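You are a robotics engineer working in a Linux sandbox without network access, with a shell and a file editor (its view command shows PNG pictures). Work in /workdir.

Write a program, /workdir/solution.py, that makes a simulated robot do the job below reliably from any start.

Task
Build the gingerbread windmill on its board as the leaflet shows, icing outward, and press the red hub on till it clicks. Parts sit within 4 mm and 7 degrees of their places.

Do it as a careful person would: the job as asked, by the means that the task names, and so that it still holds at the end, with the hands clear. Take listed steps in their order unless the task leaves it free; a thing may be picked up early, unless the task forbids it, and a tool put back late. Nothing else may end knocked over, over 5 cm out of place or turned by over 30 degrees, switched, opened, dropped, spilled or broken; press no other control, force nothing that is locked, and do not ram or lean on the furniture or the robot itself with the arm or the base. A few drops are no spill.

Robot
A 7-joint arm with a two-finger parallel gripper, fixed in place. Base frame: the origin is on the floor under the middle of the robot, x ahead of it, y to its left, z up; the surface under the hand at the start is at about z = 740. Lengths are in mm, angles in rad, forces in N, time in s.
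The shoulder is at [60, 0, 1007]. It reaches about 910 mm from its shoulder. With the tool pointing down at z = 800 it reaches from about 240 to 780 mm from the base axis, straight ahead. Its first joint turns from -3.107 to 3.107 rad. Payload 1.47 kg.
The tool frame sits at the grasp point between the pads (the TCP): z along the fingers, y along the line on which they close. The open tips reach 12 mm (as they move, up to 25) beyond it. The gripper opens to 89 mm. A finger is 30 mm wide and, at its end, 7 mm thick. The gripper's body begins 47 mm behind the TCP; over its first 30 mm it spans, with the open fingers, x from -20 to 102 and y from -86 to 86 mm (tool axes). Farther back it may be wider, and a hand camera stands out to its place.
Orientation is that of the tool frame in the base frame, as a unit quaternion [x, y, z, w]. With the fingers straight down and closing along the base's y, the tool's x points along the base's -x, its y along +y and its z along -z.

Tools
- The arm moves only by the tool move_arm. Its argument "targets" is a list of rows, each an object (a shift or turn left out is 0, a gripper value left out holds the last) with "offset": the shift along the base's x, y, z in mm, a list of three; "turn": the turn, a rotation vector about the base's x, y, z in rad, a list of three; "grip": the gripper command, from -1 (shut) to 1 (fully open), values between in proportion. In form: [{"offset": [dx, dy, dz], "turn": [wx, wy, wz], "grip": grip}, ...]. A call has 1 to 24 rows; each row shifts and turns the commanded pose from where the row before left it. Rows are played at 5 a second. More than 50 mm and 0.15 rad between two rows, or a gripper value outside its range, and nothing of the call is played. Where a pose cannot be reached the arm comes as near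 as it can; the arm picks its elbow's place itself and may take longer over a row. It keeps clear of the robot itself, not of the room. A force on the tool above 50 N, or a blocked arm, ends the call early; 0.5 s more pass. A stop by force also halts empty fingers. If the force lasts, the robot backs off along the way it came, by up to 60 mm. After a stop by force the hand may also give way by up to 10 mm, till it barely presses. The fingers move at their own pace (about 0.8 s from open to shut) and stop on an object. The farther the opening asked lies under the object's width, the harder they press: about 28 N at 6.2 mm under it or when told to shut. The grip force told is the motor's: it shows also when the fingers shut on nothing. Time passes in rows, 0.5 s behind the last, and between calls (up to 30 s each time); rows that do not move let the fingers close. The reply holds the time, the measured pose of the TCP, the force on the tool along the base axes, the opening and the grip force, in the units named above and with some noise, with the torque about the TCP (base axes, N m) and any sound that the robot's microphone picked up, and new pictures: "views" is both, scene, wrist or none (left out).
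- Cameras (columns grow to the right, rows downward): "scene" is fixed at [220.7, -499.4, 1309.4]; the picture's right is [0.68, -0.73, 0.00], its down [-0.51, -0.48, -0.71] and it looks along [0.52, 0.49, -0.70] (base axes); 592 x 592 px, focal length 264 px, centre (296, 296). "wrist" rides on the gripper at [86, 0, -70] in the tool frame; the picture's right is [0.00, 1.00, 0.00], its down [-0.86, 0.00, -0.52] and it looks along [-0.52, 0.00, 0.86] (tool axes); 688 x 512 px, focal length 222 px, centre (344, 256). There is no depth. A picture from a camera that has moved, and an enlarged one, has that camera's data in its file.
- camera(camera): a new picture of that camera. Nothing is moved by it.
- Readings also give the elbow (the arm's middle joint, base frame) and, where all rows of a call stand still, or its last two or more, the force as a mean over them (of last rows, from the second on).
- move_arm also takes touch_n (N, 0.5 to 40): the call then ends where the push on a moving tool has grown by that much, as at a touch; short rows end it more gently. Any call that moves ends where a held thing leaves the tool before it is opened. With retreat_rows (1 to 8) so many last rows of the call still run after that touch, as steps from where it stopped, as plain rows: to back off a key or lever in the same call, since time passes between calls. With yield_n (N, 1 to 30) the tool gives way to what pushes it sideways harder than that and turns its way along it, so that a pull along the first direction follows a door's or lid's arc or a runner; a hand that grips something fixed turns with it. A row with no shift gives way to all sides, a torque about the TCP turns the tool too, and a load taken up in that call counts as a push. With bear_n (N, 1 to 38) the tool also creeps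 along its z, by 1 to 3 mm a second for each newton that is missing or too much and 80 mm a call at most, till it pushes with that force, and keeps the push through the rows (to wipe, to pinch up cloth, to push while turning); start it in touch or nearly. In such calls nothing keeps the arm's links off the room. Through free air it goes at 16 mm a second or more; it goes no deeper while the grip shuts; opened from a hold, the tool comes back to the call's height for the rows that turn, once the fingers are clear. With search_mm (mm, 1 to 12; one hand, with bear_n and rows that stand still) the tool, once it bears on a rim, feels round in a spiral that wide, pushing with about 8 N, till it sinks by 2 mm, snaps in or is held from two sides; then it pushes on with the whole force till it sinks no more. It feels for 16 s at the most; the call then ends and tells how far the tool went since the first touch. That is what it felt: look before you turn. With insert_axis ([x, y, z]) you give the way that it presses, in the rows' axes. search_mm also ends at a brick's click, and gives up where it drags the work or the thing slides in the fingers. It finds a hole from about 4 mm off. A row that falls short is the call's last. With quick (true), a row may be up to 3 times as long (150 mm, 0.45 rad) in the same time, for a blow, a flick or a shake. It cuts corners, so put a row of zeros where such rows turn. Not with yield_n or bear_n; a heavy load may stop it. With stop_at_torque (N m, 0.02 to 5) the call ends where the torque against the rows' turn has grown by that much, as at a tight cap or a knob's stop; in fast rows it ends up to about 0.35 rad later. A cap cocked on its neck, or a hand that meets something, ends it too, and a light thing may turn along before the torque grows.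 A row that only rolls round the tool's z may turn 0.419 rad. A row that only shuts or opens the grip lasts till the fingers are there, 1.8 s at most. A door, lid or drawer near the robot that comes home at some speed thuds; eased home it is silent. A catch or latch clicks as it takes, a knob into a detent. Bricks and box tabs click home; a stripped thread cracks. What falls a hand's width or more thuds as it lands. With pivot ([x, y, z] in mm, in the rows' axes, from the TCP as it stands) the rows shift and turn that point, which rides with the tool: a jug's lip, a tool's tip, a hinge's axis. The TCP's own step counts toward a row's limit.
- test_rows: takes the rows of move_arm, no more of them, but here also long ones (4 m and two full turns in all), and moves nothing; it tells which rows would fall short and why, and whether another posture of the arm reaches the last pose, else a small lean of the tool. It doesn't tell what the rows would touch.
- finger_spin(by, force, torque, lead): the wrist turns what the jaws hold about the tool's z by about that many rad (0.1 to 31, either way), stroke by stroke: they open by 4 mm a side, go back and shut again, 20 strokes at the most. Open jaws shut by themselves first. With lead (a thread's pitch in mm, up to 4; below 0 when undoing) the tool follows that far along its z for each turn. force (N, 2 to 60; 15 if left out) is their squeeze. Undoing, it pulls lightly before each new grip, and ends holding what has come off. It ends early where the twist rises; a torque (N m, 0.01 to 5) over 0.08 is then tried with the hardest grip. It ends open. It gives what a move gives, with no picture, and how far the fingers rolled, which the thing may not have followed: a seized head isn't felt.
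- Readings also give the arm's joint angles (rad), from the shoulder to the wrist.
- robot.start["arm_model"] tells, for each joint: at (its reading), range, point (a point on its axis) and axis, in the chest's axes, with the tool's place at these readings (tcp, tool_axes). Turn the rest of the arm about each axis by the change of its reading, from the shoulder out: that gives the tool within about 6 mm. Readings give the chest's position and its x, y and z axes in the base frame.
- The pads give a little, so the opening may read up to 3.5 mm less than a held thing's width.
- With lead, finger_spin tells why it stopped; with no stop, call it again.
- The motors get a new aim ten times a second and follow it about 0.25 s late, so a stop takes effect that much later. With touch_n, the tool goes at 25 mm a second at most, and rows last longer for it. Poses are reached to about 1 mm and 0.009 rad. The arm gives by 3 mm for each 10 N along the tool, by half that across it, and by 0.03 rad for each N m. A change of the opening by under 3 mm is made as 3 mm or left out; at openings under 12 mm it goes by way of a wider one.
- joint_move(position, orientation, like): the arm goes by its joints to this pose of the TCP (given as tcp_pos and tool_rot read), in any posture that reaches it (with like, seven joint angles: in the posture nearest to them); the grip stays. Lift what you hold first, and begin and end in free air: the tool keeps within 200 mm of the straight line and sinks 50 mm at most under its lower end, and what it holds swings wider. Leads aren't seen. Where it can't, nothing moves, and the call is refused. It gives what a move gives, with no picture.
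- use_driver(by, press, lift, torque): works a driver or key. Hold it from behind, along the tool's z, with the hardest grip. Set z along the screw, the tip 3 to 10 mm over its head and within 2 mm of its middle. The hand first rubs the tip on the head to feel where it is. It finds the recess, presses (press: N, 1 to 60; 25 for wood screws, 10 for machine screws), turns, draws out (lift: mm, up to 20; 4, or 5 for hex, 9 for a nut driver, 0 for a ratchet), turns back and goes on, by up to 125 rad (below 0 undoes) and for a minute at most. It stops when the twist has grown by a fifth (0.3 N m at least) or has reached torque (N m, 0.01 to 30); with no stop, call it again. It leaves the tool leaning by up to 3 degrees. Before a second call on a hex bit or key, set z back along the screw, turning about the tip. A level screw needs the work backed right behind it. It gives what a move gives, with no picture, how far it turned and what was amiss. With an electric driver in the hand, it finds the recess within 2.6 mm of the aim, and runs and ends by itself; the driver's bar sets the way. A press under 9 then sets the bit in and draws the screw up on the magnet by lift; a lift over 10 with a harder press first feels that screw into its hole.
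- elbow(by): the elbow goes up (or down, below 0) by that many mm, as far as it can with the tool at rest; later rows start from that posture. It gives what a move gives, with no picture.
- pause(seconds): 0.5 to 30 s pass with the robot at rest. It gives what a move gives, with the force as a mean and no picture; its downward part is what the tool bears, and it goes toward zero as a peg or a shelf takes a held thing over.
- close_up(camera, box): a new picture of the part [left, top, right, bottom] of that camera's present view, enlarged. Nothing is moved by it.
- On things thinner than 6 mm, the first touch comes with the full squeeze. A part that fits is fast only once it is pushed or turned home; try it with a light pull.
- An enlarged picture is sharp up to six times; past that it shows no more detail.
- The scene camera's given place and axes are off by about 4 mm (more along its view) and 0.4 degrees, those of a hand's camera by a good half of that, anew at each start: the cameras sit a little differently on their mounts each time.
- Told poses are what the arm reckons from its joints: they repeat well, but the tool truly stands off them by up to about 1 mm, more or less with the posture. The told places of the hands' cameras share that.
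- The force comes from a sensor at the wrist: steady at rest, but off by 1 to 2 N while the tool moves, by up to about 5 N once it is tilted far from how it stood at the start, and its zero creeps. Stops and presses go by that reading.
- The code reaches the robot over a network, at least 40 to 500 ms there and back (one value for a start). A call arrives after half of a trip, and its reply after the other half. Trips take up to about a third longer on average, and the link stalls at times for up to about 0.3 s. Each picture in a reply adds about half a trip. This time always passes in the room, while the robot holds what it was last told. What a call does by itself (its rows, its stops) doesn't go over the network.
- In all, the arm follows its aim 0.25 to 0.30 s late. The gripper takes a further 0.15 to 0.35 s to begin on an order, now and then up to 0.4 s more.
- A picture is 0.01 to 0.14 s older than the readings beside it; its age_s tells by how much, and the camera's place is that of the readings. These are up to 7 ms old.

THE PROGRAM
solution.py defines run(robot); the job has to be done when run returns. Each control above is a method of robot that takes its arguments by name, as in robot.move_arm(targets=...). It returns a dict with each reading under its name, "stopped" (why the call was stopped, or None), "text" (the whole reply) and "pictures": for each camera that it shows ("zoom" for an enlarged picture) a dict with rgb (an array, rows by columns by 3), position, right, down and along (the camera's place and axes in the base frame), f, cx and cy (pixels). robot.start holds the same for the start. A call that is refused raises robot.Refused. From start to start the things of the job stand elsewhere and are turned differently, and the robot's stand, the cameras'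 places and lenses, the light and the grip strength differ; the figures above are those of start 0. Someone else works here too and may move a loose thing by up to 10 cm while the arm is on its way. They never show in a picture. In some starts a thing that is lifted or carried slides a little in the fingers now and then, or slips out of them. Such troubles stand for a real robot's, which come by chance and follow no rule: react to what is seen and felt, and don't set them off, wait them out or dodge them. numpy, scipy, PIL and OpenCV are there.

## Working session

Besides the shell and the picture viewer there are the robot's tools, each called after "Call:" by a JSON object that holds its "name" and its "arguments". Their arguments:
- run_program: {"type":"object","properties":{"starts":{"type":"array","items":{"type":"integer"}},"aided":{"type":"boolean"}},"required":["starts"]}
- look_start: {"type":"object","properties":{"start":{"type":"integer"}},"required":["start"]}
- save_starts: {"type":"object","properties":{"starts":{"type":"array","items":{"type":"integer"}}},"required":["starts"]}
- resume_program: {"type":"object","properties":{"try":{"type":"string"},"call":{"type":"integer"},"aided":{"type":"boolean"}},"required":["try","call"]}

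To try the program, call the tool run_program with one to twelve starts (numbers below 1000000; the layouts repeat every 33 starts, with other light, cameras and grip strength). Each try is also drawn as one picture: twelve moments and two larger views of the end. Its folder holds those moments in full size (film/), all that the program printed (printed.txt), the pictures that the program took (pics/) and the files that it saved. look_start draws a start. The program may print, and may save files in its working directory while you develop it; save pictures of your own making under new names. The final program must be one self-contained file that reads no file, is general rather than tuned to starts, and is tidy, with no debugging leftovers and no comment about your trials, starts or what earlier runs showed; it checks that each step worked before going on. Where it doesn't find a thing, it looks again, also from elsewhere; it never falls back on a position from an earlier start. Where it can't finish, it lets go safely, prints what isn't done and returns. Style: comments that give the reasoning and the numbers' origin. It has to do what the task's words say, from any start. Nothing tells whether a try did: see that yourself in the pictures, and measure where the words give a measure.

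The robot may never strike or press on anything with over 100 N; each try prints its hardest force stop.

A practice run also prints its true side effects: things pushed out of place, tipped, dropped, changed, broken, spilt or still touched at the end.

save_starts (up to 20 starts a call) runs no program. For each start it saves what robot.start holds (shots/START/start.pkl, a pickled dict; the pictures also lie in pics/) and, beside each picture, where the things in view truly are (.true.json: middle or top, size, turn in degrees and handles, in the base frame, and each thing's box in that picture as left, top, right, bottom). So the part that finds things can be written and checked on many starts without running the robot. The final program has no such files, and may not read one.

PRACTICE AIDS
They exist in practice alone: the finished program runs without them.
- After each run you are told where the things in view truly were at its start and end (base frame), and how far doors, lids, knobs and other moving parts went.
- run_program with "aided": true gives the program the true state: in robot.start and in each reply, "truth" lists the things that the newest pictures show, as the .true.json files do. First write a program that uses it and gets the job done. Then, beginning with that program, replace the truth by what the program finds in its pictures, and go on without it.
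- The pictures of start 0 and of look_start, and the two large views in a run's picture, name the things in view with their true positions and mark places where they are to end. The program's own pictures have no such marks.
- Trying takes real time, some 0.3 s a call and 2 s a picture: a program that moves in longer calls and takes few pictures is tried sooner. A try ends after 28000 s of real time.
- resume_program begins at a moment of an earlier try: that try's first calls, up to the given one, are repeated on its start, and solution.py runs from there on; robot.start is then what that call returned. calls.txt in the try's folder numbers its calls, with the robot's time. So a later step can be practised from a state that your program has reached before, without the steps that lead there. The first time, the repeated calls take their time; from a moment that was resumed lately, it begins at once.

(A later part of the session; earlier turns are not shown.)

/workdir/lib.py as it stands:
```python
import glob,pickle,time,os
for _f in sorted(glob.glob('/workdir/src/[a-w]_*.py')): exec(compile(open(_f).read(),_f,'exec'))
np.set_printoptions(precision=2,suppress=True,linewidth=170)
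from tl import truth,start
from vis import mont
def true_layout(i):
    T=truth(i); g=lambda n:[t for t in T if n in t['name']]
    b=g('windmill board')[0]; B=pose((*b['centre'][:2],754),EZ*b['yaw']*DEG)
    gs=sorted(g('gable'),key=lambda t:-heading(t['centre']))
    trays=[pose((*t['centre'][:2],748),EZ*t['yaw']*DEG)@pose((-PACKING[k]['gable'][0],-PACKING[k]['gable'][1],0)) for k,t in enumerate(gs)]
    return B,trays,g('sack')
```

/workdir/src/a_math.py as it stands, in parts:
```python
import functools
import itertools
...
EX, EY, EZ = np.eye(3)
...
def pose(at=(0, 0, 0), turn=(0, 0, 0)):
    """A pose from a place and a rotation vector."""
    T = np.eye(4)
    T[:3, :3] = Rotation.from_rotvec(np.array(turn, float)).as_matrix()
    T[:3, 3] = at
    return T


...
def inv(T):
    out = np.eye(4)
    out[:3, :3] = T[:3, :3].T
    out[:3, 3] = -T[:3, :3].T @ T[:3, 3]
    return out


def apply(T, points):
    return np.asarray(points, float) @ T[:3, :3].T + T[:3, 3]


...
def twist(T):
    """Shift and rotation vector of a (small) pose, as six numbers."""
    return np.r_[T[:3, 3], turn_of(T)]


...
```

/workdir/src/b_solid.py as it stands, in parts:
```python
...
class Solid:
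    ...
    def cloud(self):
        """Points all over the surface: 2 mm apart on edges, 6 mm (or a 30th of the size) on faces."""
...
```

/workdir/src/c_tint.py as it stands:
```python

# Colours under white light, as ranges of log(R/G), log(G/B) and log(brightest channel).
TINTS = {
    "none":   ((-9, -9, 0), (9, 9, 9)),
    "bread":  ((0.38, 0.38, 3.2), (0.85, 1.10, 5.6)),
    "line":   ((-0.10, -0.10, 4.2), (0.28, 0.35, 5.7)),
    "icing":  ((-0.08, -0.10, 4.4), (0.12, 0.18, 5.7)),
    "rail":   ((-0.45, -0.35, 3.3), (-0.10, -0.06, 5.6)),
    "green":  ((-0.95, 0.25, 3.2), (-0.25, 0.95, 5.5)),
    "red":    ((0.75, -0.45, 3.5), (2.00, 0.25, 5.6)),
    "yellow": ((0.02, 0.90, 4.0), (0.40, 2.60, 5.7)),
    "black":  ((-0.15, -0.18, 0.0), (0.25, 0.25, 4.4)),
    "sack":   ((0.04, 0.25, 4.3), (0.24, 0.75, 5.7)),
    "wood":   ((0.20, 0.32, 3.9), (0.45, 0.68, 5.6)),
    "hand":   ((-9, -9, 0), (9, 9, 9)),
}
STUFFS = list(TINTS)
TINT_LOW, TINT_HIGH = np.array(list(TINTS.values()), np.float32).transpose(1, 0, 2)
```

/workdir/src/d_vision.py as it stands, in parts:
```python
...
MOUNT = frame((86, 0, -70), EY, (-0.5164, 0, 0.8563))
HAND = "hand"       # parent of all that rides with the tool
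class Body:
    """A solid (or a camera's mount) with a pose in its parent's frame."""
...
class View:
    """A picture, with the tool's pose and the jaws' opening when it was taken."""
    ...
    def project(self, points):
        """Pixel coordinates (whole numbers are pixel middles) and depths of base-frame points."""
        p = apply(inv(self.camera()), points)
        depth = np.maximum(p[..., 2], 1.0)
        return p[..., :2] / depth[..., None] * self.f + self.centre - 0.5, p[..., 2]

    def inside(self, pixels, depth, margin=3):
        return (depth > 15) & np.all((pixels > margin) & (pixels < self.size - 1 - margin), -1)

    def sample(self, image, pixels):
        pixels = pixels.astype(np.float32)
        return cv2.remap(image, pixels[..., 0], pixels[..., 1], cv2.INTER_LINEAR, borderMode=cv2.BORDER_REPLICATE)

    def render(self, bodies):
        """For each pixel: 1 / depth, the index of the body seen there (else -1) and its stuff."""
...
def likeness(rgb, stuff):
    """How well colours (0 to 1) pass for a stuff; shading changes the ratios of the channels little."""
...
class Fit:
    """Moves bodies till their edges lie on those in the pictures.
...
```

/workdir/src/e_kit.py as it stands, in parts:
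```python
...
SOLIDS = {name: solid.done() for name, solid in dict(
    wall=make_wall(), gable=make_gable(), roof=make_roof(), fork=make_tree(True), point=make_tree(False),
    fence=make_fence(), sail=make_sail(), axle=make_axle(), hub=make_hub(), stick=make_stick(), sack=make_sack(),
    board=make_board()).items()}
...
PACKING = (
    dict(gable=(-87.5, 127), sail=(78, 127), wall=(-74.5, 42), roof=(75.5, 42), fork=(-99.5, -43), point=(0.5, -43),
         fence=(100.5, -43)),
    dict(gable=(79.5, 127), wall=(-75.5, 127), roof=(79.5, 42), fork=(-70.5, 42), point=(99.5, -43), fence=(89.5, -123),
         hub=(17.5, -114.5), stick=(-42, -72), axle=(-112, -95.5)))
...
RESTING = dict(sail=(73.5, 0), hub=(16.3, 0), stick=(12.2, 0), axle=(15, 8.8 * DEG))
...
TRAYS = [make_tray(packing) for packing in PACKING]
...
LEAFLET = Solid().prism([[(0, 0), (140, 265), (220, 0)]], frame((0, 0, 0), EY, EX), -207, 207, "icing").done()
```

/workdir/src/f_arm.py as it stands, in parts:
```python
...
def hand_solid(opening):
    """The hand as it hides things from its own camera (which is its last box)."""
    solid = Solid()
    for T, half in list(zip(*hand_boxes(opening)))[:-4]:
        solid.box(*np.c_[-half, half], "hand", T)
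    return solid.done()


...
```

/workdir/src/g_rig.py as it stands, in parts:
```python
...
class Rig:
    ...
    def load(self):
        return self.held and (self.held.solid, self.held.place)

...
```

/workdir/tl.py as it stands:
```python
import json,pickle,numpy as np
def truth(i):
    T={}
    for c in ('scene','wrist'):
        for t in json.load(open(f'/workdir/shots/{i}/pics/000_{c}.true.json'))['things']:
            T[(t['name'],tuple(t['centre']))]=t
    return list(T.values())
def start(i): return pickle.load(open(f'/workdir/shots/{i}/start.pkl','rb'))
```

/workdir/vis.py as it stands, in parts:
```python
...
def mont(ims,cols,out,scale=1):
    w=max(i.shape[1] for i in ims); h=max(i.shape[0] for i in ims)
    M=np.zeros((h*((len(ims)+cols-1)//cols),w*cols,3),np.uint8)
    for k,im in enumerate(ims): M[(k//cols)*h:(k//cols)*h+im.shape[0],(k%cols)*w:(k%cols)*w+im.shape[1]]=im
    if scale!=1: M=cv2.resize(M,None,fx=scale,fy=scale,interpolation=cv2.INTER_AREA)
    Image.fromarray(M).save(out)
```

View /workdir/v/a.png

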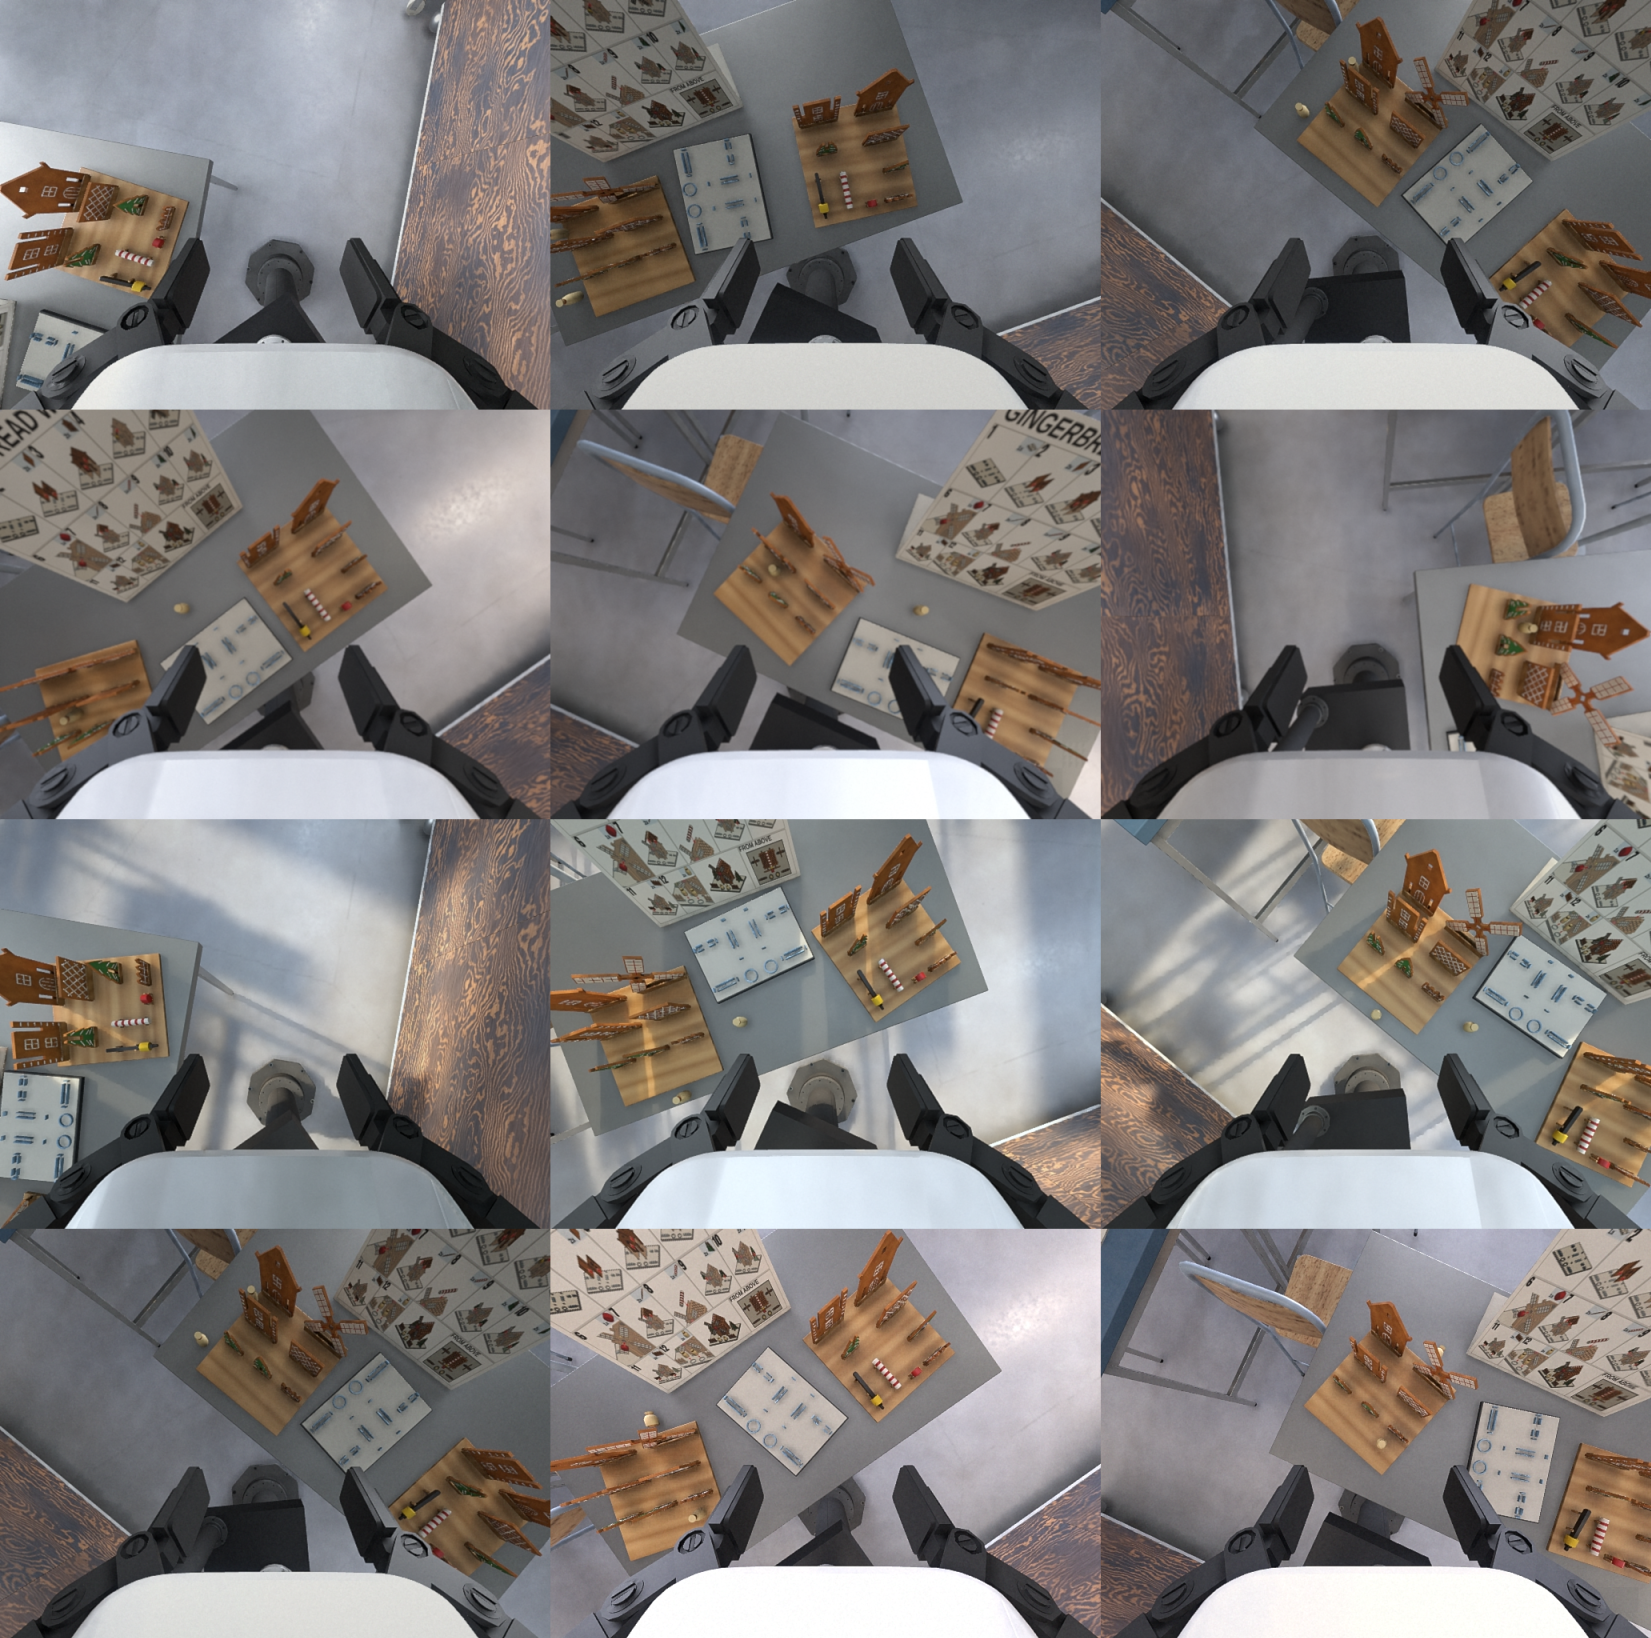

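```bash
cd /workdir; cat > src/h_find.py <<'E'

# ------------------------------------------------------------ finding things

def feature(view, name):
    """For each pixel, 0 to 1: a stuff's colour, or a local contrast that no colour cast changes."""
    logs = np.log(cv2.GaussianBlur(view.rgb, (0, 0), 0.7) + 6)
    light, patch = logs.mean(-1), np.ones((11, 11), np.uint8)
    if name == "bluish":
        blue = logs[..., 2] - logs[..., 0]
        return np.clip((cv2.morphologyEx(blue, cv2.MORPH_TOPHAT, patch) - 0.05) / 0.15, 0, 1) * (
            blue > np.median(blue))
    dark = np.clip((cv2.morphologyEx(light, cv2.MORPH_BLACKHAT, patch) - 0.05) / 0.3, 0, 1)
    if name == "dark":
        return dark
    if name == "print":
        paper = likeness(cv2.dilate(view.rgb, patch), STUFFS.index("paper"))
        return paper * np.minimum(8 * cv2.blur(dark, (21, 21)), 1)
    return likeness(cv2.GaussianBlur(view.rgb, (0, 0), 0.7), STUFFS.index(name))


class Chart:
    """What some views show, laid onto level planes, but for what known bodies hide."""

    def __init__(self, views, known, centre, reach, cell):
        self.views, self.cell = views, cell
        steps = np.arange(-reach, reach + 1, cell)
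        self.grid = np.stack(np.meshgrid(centre[0] + steps, centre[1] + steps, [0.0]), -1)[:, :, 0]
        self.clear = [np.float32(view.render(known(view))[1] < 0) for view in views]
        self.features, self.layers = {}, {}

    def layer(self, name, z):
        if name not in self.features:
            self.features[name] = [np.float32(feature(view, name)) for view in self.views]
        if (name, z) not in self.layers:
            total, weight = 0, 0
            for view, image, clear in zip(self.views, self.features[name], self.clear):
                pixels, depth = view.project(self.grid + EZ * z)
                blur = max(0.5, 0.5 * self.cell * view.f / np.median(np.abs(depth)))
                both = view.sample(cv2.GaussianBlur(np.dstack([image * clear, clear]), (0, 0), blur), pixels)
                both *= view.inside(pixels, depth)[..., None]
                total, weight = total + both[..., 0], weight + both[..., 1]
            self.layers[name, z] = np.float32(total / np.maximum(weight, 0.5))
        return self.layers[name, z]

    def search(self, marks, floor, turns, count=1, apart=60):
        """The level poses on a floor at which marks (feature, points, weight) fit best, with their scores."""
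        size = int(max(np.linalg.norm(points[:, :2], axis=1).max() for _, points, _ in marks) / self.cell) + 2
        best, best_yaw = np.full((2,) + self.grid.shape[:2], -np.inf)
        for yaw in np.arange(turns) * 2 * np.pi / turns:
            kernels = collections.defaultdict(lambda: np.zeros((2 * size + 1,) * 2, np.float32))
            for name, points, weight in marks:
                x, y, z = np.round(apply(pose(turn=EZ * yaw), points) / self.cell / (1, 1, 3)).astype(int).T
                for height in np.unique(z):
                    here = z == height
                    np.add.at(kernels[name, floor + 3 * self.cell * height], (y[here] + size, x[here] + size),
                              weight / len(points))
            score = sum(cv2.filter2D(self.layer(*key), -1, kernel, borderType=cv2.BORDER_CONSTANT)
                        for key, kernel in kernels.items())
            best_yaw[score > best] = yaw
            best = np.maximum(best, score)
        found = []
        for _ in range(count):
            at = np.unravel_index(best.argmax(), best.shape)
            found.append((best[at], pose(self.grid[at] + EZ * floor, EZ * best_yaw[at])))
            best[np.linalg.norm(self.grid - self.grid[at], axis=-1) < apart] = -np.inf
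        return found


def patch(x, y, z=0, step=8):
    """Points all over a level rectangle."""
    return np.array(list(itertools.product(*(np.linspace(a, b, 1 + int((b - a) / step)) for a, b in (x, y)), [z])))


def rim(x, y, z=0):
    """Points round a level rectangle of these half sizes."""
    return np.vstack([patch((-x, x), (s * y, s * y), z, 4) for s in (1, -1)]
                     + [patch((s * x, s * x), (-y, y), z, 4) for s in (1, -1)])


def board_marks():
    """Blue rails on blank icing, inside a dark rim."""
    rails = SOLIDS["board"].cloud[SOLIDS["board"].cloud[:, 2] > 4][::4]
    icing = patch((-135, 135), (-95, 95))
    blank = icing[cKDTree(rails).query(icing)[0] > 14]
    return [("bluish", rails, 1), ("bluish", blank, -1), ("dark", rim(149, 109), 0.7), ("dark", blank, -0.7)]


def rack_pose(packing, kind):
    height, pitch = RESTING.get(kind, (0, 0))
    return pose((*packing[kind], height), EX * pitch)


def tray_marks(packing):
    """Wood with the biscuits standing on it, and no wood round it."""
    biscuits = np.vstack([apply(rack_pose(packing, kind), SOLIDS[kind].cloud[::12])
                          for kind in ("wall", "gable", "roof")])
    biscuits = biscuits[biscuits[:, 2] < 80]
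    other_way = biscuits * (-1, -1, 1)
    return [("wood", patch((-135, 135), (-146, 146), step=15), 1), ("wood", rim(160, 171), -1),
            ("bread", biscuits, 1), ("bread", other_way, -0.5)]


def leaflet_marks():
    """The lower part of a printed sheet, with bare table before it and beside it."""
    sheet = patch((-195, 195), (10, 100), step=15)
    sheet[:, 2] = sheet[:, 1] * 265 / 140
    beside = np.vstack([patch((s * 235, s * 235), (0, 50)) for s in (1, -1)])
    beside[:, 2] = beside[:, 1] * 265 / 140
    return [("print", sheet, 1), ("print", patch((-195, 195), (-45, -25), step=15), -0.7), ("print", beside, -0.3)]


def sack_marks():
    return [("sack", patch((-6, 6), (-6, 6), 16, 3), 1), ("sack", rim(27, 27, 16), -1)]
E
sed -i 's/^import functools/import collections\nimport functools/' src/a_math.py
sed -i 's/    "hand":   /    "paper":  ((-0.04, -0.02, 4.2), (0.12, 0.22, 5.7)),\n    "hand":   /' src/c_tint.py
cat > t1.py <<'E'
from lib import *
import sys
ims=[]
for s in (2,3,9,12,17,20,22,25,27,31):
    Ps=pickle.load(open(f'runs/010_start{s}/S.pkl','rb')); t=time.time()
    mount=Body('m',None,MOUNT,HAND); hand=lambda v:[Body('hand',hand_solid(89),np.eye(4),HAND)]
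    V=[View(p,mount,None,89) for p in Ps]
    B,tr,sk=true_layout(s)
    ch=Chart(V,hand,(300,150),900,6)
    r=ch.search(board_marks(),754,120,2,150); print(s,'board',[round(a,2) for a,_ in r],twist(inv(B)@r[0][1])[[0,1,5]]*[1,1,57],end=' ')
    b=Body('board',SOLIDS['board'],r[0][1]); f=Fit(V,[b],{b:np.array([5,5,2,.002,.002,.03]),mount:np.array([2,2,3,.004,.004,.004])},hand); print('sup %.2f'%f.support[b],twist(inv(B)@b.place)[[0,1,2,5]]*[1,1,1,57],end=' ')
    px=np.vstack([v.rgb[(o==0)&(st==STUFFS.index('icing'))] for v in V for _,o,st in [v.render([b]+hand(v))]]); w=np.median(px,0); print('white',w)
    V=[View(p,mount,None,89,w/185) for p in Ps]
    ch=Chart(V,hand,(300,150),900,8)
    for k in (0,1):
        r=ch.search(tray_marks(PACKING[k]),748,72,3,200); print('   tray',k,[(round(a,2),(twist(inv(tr[k])@T)[[0,1,5]]*[1,1,57]).round().tolist()) for a,T in r])
    r=ch.search(leaflet_marks(),748,72,2,200); print('   leaf',[(round(a,2),twist(T)[[0,1,5]]*[1,1,57]) for a,T in r])
    Lf=Body('l',LEAFLET,r[0][1])
    ch4=Chart(V,lambda v:hand(v)+[Lf],(300,150),900,4)
    r=ch4.search(sack_marks(),744,1,4,30); print('   sack',[(round(a,2),round(min(np.hypot(*(T[:2,3]-q['centre'][:2])) for q in sk))) for a,T in r],round(time.time()-t,1))
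    if s in (3,17,22,25): ims+=[np.uint8(np.dstack([ch.layer('bread',748),ch.layer('print',796),ch.layer('wood',748)])*255),np.uint8(np.dstack([ch4.layer('sack',756),ch4.layer('dark',754),ch4.layer('bluish',754)])*255)]
ims=[cv2.resize(i,(450,450)) for i in ims]
mont(ims,4,'v/a.png')
E
python3 t1.py
```

```text
2 board [np.float64(0.69), np.float64(0.2)] [-2.12 -2.12 -0.  ] sup 0.83 [ 0.96 -2.75 -1.46 -0.26] white [151. 152. 148.]
   tray 0 [(np.float64(1.27), [5.0, 9.0, 1.0]), (np.float64(1.0), [678.0, -21.0, 1.0]), (np.float64(0.59), [692.0, 182.0, 170.0])]
   tray 1 [(np.float64(1.19), [-669.0, 17.0, 1.0]), (np.float64(1.19), [5.0, -2.0, 1.0]), (np.float64(0.75), [-695.0, 217.0, -168.0])]
   leaf [(np.float64(0.62), array([  40. , -398. , -174.1])), (np.float64(0.61), array([ 272.  , -750.  ,    4.97]))]
   sack [(np.float64(0.96), 1), (np.float64(0.83), 438), (np.float64(0.7), 458), (np.float64(0.67), 455)] 5.3
3 board [np.float64(0.72), np.float64(0.22)] [-1.99  4.   -0.99] sup 0.79 [-0.53  2.15 -0.92 -0.15] white [123. 124. 121.]
   tray 0 [(np.float64(1.34), [7.0, 5.0, -0.0]), (np.float64(1.03), [680.0, -0.0, -10.0]), (np.float64(0.65), [669.0, 203.0, -164.0])]
   tray 1 [(np.float64(1.29), [-668.0, -99.0, 8.0]), (np.float64(1.22), [4.0, -4.0, 3.0]), (np.float64(0.72), [-723.0, 93.0, -161.0])]
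   leaf [(np.float64(0.68), array([  24.  , -398.  , -169.12])), (np.float64(0.66), array([ 296.  , -750.  ,   -4.97]))]
   sack [(np.float64(0.89), 171), (np.float64(0.81), 1), (np.float64(0.63), 238), (np.float64(0.61), 553)] 5.0
9 board [np.float64(0.53), np.float64(0.21)] [ 1.06 -1.7  -0.99] sup 0.69 [-1.28  0.43 -0.92 -0.58] white [216. 213. 209.]
   tray 0 [(np.float64(1.31), [-4.0, 5.0, -0.0]), (np.float64(1.09), [686.0, 85.0, -0.0]), (np.float64(0.6), [658.0, 283.0, -164.0])]
   tray 1 [(np.float64(1.28), [-691.0, -77.0, -1.0]), (np.float64(1.27), [1.0, 1.0, -1.0]), (np.float64(0.72), [-710.0, 127.0, -170.0])]
   leaf [(np.float64(0.63), array([544.  , 554.  , -44.77])), (np.float64(0.54), array([ 224.  , -502.  ,  139.28]))]
   sack [(np.float64(0.95), 295), (np.float64(0.85), 4), (np.float64(0.82), 3), (np.float64(0.7), 269)] 5.0
12 board [np.float64(0.73), np.float64(0.24)] [ 0.34 -0.94 -0.99] sup 0.68 [ 0.96 -2.1  -0.67  0.05] white [158. 145. 134.]
   tray 0 [(np.float64(1.31), [0.0, 3.0, -1.0]), (np.float64(1.13), [696.0, -33.0, -1.0]), (np.float64(0.59), [-93.0, 181.0, 168.0])]
   tray 1 [(np.float64(1.31), [-1.0, 2.0, -1.0]), (np.float64(1.25), [-696.0, 39.0, -1.0]), (np.float64(0.62), [-717.0, 239.0, -165.0])]
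   leaf [(np.float64(0.69), array([-248.  ,  418.  ,   89.54])), (np.float64(0.63), array([664.  , -46.  , -94.51]))]
   sack [(np.float64(0.8), 2), (np.float64(0.76), 624), (np.float64(0.65), 621), (np.float64(0.64), 654)] 5.1
17 board [np.float64(0.47), np.float64(0.18)] [-2.89  2.15  0.  ] sup 0.56 [-1.64 -1.02 -0.37  0.05] white [156. 150. 141.]
   tray 0 [(np.float64(1.33), [0.0, -1.0, -2.0]), (np.float64(0.96), [670.0, 191.0, 23.0]), (np.float64(0.45), [-31.0, 199.0, 107.0])]
   tray 1 [(np.float64(1.25), [-689.0, 56.0, -22.0]), (np.float64(1.12), [-3.0, -0.0, 3.0]), (np.float64(0.55), [-658.0, 255.0, 177.0])]
   leaf [(np.float64(0.85), array([ 672.  , -126.  ,  -84.56])), (np.float64(0.56), array([-248.  ,  410.  ,   89.54]))]
   sack [(np.float64(0.95), 4), (np.float64(0.76), 348), (np.float64(0.65), 433), (np.float64(0.63), 547)] 5.1
20 board [np.float64(0.53), np.float64(0.21)] [-4.26 -1.35 -0.  ] sup 0.69 [-0.31 -0.49  0.9  -0.14] white [223. 222. 217.]
   tray 0 [(np.float64(1.23), [2.0, 7.0, -0.0]), (np.float64(0.91), [658.0, 39.0, 10.0]), (np.float64(0.53), [-93.0, 183.0, 164.0])]
   tray 1 [(np.float64(1.18), [-660.0, 67.0, -9.0]), (np.float64(1.1), [2.0, 3.0, 1.0]), (np.float64(0.6), [-652.0, 268.0, -173.0])]
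   leaf [(np.float64(0.57), array([-232.  ,  394.  ,   84.56])), (np.float64(0.56), array([ 712.  , -134.  ,  -89.54]))]
   sack [(np.float64(0.92), 2), (np.float64(0.82), 4), (np.float64(0.7), 679), (np.float64(0.63), 264)] 5.2
22 board [np.float64(0.55), np.float64(0.2)] [ 5.55  1.8  -0.99] sup 0.64 [ 1.51  0.41 -1.2  -0.04] white [188. 178. 171.]
   tray 0 [(np.float64(1.25), [-2.0, 1.0, -3.0]), (np.float64(0.99), [697.0, 206.0, 27.0]), (np.float64(0.54), [-141.0, 184.0, 171.0])]
   tray 1 [(np.float64(1.2), [-718.0, 104.0, -22.0]), (np.float64(1.14), [2.0, -1.0, 3.0]), (np.float64(0.67), [-654.0, 298.0, 167.0])]
   leaf [(np.float64(0.7), array([-240.  ,  418.  ,   94.51])), (np.float64(0.67), array([-280.  ,  218.  ,   44.77]))]
   sack [(np.float64(0.73), 549), (np.float64(0.66), 1), (np.float64(0.65), 680), (np.float64(0.64), 64)] 5.1
25 board [np.float64(0.76), np.float64(0.23)] [-0.77 -0.64  0.99] sup 0.79 [-4.43  1.44 -1.34  0.2 ] white [163. 171. 171.]
   tray 0 [(np.float64(1.38), [-2.0, 0.0, -0.0]), (np.float64(1.08), [688.0, 12.0, 15.0]), (np.float64(0.63), [-87.0, 187.0, 154.0])]
   tray 1 [(np.float64(1.29), [-682.0, 168.0, -15.0]), (np.float64(1.26), [-5.0, 4.0, 0.0]), (np.float64(0.84), [-651.0, 370.0, 174.0])]
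   leaf [(np.float64(0.51), array([ 360.  , -750.  ,   -4.97])), (np.float64(0.46), array([448.  , 378.  , -44.77]))]
   sack [(np.float64(0.96), 5), (np.float64(0.78), 5), (np.float64(0.73), 509), (np.float64(0.71), 553)] 5.4
27 board [np.float64(0.6), np.float64(0.22)] [1.93 3.64 0.  ] sup 0.77 [ 0.53  0.79 -0.51 -0.08] white [205. 208. 207.]
   tray 0 [(np.float64(1.24), [4.0, 8.0, 2.0]), (np.float64(1.0), [687.0, -128.0, -13.0]), (np.float64(0.6), [677.0, 85.0, -162.0])]
   tray 1 [(np.float64(1.19), [6.0, 3.0, -0.0]), (np.float64(1.16), [-690.0, -29.0, 15.0]), (np.float64(0.74), [-758.0, 164.0, -159.0])]
   leaf [(np.float64(0.7), array([  56. , -406. , -174.1])), (np.float64(0.67), array([ 224. , -518. ,  134.3]))]
   sack [(np.float64(0.9), 3), (np.float64(0.66), 590), (np.float64(0.62), 681), (np.float64(0.59), 331)] 5.2
31 board [np.float64(0.62), np.float64(0.25)] [ 1.11  0.87 -0.99] sup 0.73 [ 0.81 -0.41 -0.2   0.41] white [144. 144. 136.]
   tray 0 [(np.float64(1.31), [-5.0, 9.0, 1.0]), (np.float64(1.02), [719.0, 85.0, -4.0]), (np.float64(0.54), [755.0, 282.0, 165.0])]
   tray 1 [(np.float64(1.29), [-710.0, -140.0, 6.0]), (np.float64(1.27), [3.0, 7.0, 1.0]), (np.float64(0.69), [-748.0, 57.0, -163.0])]
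   leaf [(np.float64(0.81), array([680.  ,  66.  , -89.54])), (np.float64(0.6), array([-240.  ,  418.  ,   89.54]))]
   sack [(np.float64(0.79), 467), (np.float64(0.69), 716), (np.float64(0.61), 484), (np.float64(0.61), 792)] 5.0
```

View /workdir/v/a.png

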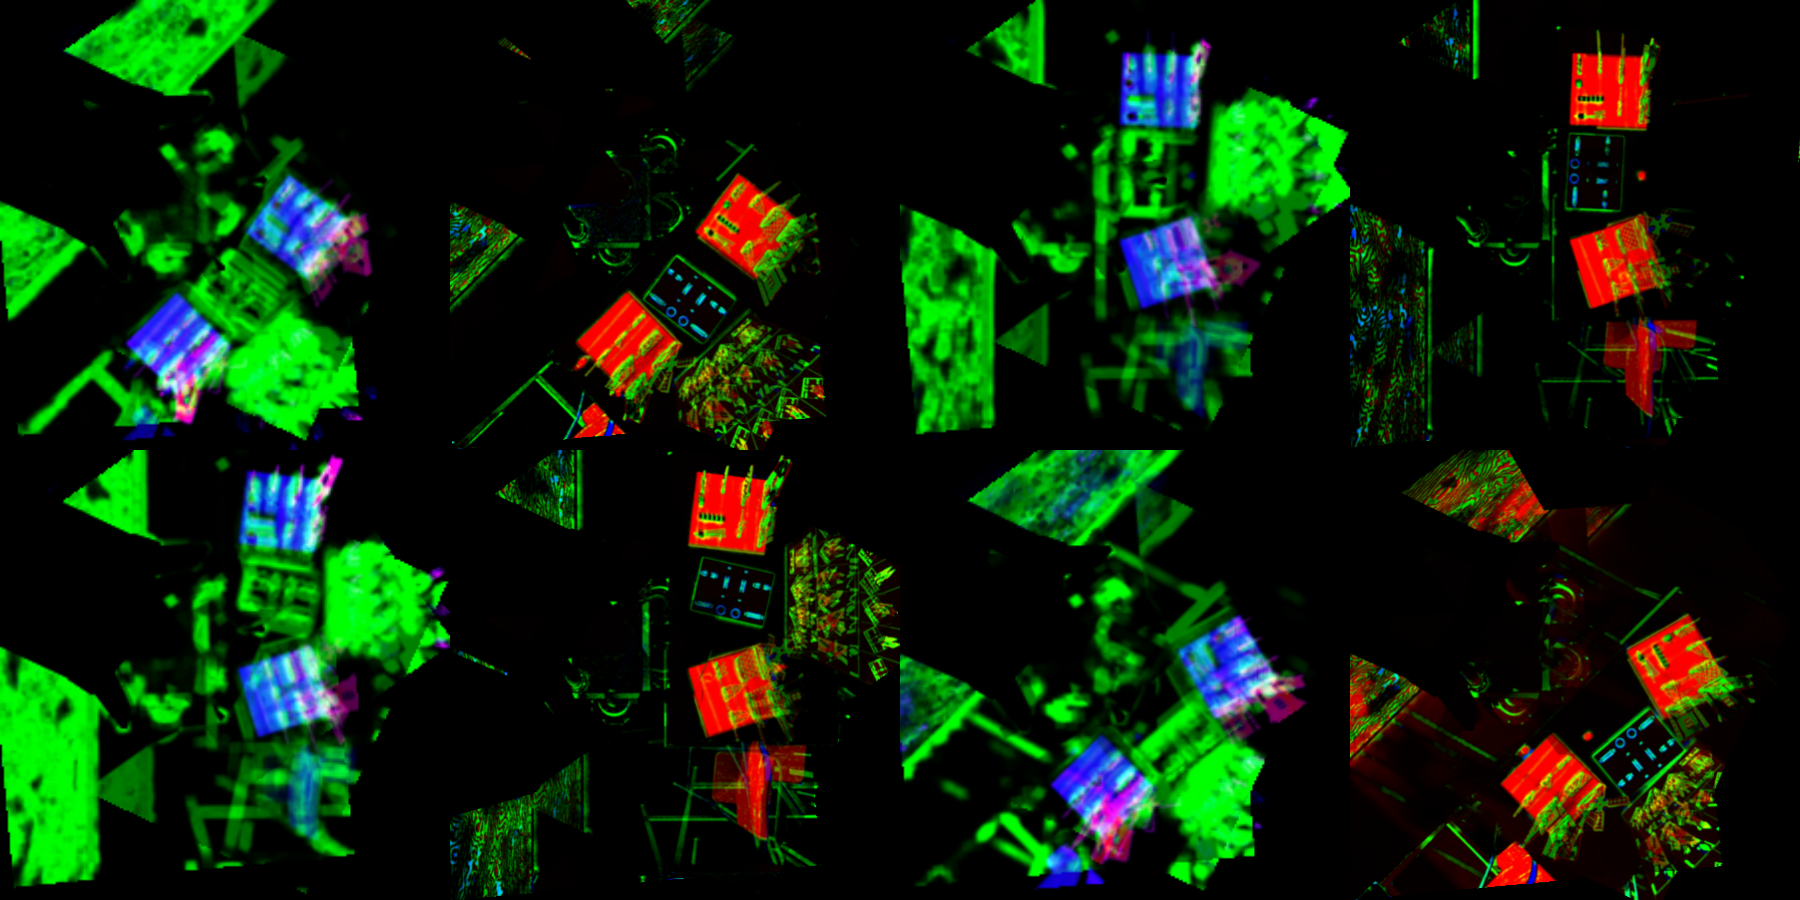

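```bash
cd /workdir; cat > t2.py <<'E'
from lib import *
ims=[]
def tint(px):
    l=np.log(px+6); return np.c_[l[:,0]-l[:,1],l[:,1]-l[:,2],l.max(1)]
for s in (2,3,9,12,17,20,22,25,27,31):
    Ps=pickle.load(open(f'runs/010_start{s}/S.pkl','rb'))
    mount=Body('m',None,MOUNT,HAND); H=[Body('hand',hand_solid(89),np.eye(4),HAND)]
    V=[View(p,mount,None,89) for p in Ps]
    B,tr,sk=true_layout(s); b=Body('b',SOLIDS['board'],B)
    px=np.vstack([v.rgb[(o==0)&(st==STUFFS.index('icing'))] for v in V for _,o,st in [v.render([b]+H)]]); w=np.median(px,0)
    V=[View(p,mount,None,89,w/185) for p in Ps]
    S=[Body('s',SOLIDS['sack'],pose(q['centre'])@pose((0,0,-19))) for q in sk]
    T=[Body('t',TRAYS[k],tr[k]) for k in (0,1)]; Pp=[Body(n,SOLIDS[n],rack_pose(PACKING[k],n),T[k]) for k in (0,1) for n in PACKING[k]]
    R=[v.render(S+T+Pp+H) for v in V]
    def stat(f):
        px=np.vstack([cv2.GaussianBlur(v.rgb,(0,0),.7)[cv2.erode(np.uint8(f(o,st)),np.ones((5,5)))>0] for v,(_,o,st) in zip(V,R)])
        if not len(px): return '-'
        p=np.percentile(tint(px),(10,50,90),0).T; return ' '.join('%.2f/%.2f/%.2f'%tuple(x) for x in p)
    print(s,'s0',stat(lambda o,st:o==0),'| s1',stat(lambda o,st:o==1),'| wood',stat(lambda o,st:o==2),'| bread',stat(lambda o,st:st==1))
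    for q in sk:
        for v in V:
            p,d=v.project(np.array([q['centre']]))
            if v.inside(p,d,20)[0]: ims.append(cv2.resize(np.uint8(np.clip(cv2.getRectSubPix(v.rgb,(48,48),tuple(map(float,p[0]))),0,255)),(144,144),interpolation=cv2.INTER_CUBIC))
mont(ims,10,'v/a.png')
E
python3 t2.py
```

```text
2 s0 0.10/0.11/0.17 0.25/0.28/0.34 4.87/5.16/5.35 | s1 0.08/0.09/0.11 0.22/0.24/0.27 5.04/5.21/5.35 | wood 0.20/0.24/0.29 0.26/0.32/0.38 4.72/5.08/5.21 | bread 0.20/0.47/0.53 0.13/0.57/0.73 4.57/4.74/4.96
3 s0 0.09/0.12/0.17 0.22/0.26/0.31 4.81/5.17/5.46 | s1 0.10/0.17/0.20 0.22/0.29/0.33 4.57/4.99/5.43 | wood 0.22/0.25/0.30 0.28/0.33/0.40 4.69/5.06/5.20 | bread 0.25/0.49/0.57 0.15/0.53/0.73 4.64/4.87/5.16
9 s0 0.07/0.11/0.14 0.21/0.26/0.30 4.73/5.09/5.33 | s1 0.03/0.08/0.10 0.03/0.22/0.26 4.35/5.13/5.46 | wood 0.19/0.23/0.30 0.26/0.34/0.40 4.76/5.07/5.35 | bread 0.21/0.45/0.55 0.12/0.46/0.71 4.53/4.76/5.00
12 s0 0.09/0.11/0.15 0.24/0.26/0.31 5.00/5.28/5.29 | s1 0.06/0.11/0.15 0.18/0.27/0.32 4.94/5.31/5.64 | wood 0.21/0.25/0.31 0.26/0.30/0.38 4.77/5.07/5.27 | bread 0.26/0.48/0.54 0.21/0.56/0.69 4.75/4.94/5.13
17 s0 0.09/0.14/0.20 0.23/0.30/0.38 4.52/4.96/5.30 | s1 0.08/0.11/0.12 0.21/0.26/0.29 5.02/5.20/5.42 | wood 0.19/0.24/0.29 0.26/0.30/0.38 4.74/5.09/5.32 | bread 0.22/0.44/0.54 0.14/0.46/0.70 4.70/4.86/5.10
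20 s0 0.07/0.12/0.17 0.21/0.25/0.30 4.59/5.00/5.28 | s1 0.07/0.08/0.13 0.21/0.23/0.24 4.95/5.23/5.34 | wood 0.19/0.21/0.27 0.25/0.29/0.38 4.70/5.05/5.21 | bread 0.22/0.48/0.54 0.13/0.53/0.68 4.48/4.64/4.88
22 s0 -0.01/0.09/0.13 0.05/0.19/0.27 4.96/5.37/5.55 | s1 0.09/0.13/0.18 0.21/0.25/0.34 4.88/5.28/5.39 | wood 0.20/0.24/0.30 0.25/0.29/0.36 4.78/5.11/5.37 | bread 0.23/0.46/0.52 0.16/0.51/0.64 4.84/5.04/5.20
25 s0 0.08/0.09/0.12 0.19/0.24/0.30 5.06/5.23/5.37 | s1 0.09/0.11/0.17 0.22/0.25/0.31 4.90/5.22/5.35 | wood 0.20/0.24/0.32 0.26/0.33/0.43 4.73/5.13/5.34 | bread 0.21/0.47/0.57 0.16/0.56/0.76 4.64/4.81/5.13
27 s0 0.09/0.12/0.16 0.22/0.26/0.31 5.00/5.16/5.35 | s1 0.05/0.09/0.11 0.14/0.21/0.26 4.21/5.23/5.39 | wood 0.19/0.22/0.28 0.26/0.30/0.37 4.76/5.08/5.21 | bread 0.21/0.49/0.54 0.13/0.56/0.67 4.62/4.79/4.95
31 s0 0.09/0.11/0.13 0.25/0.27/0.29 5.06/5.23/5.29 | s1 0.09/0.12/0.15 0.24/0.28/0.33 4.90/5.20/5.50 | wood 0.20/0.24/0.30 0.27/0.32/0.41 4.71/5.05/5.42 | bread 0.24/0.48/0.57 0.17/0.54/0.74 4.67/4.94/5.16
```

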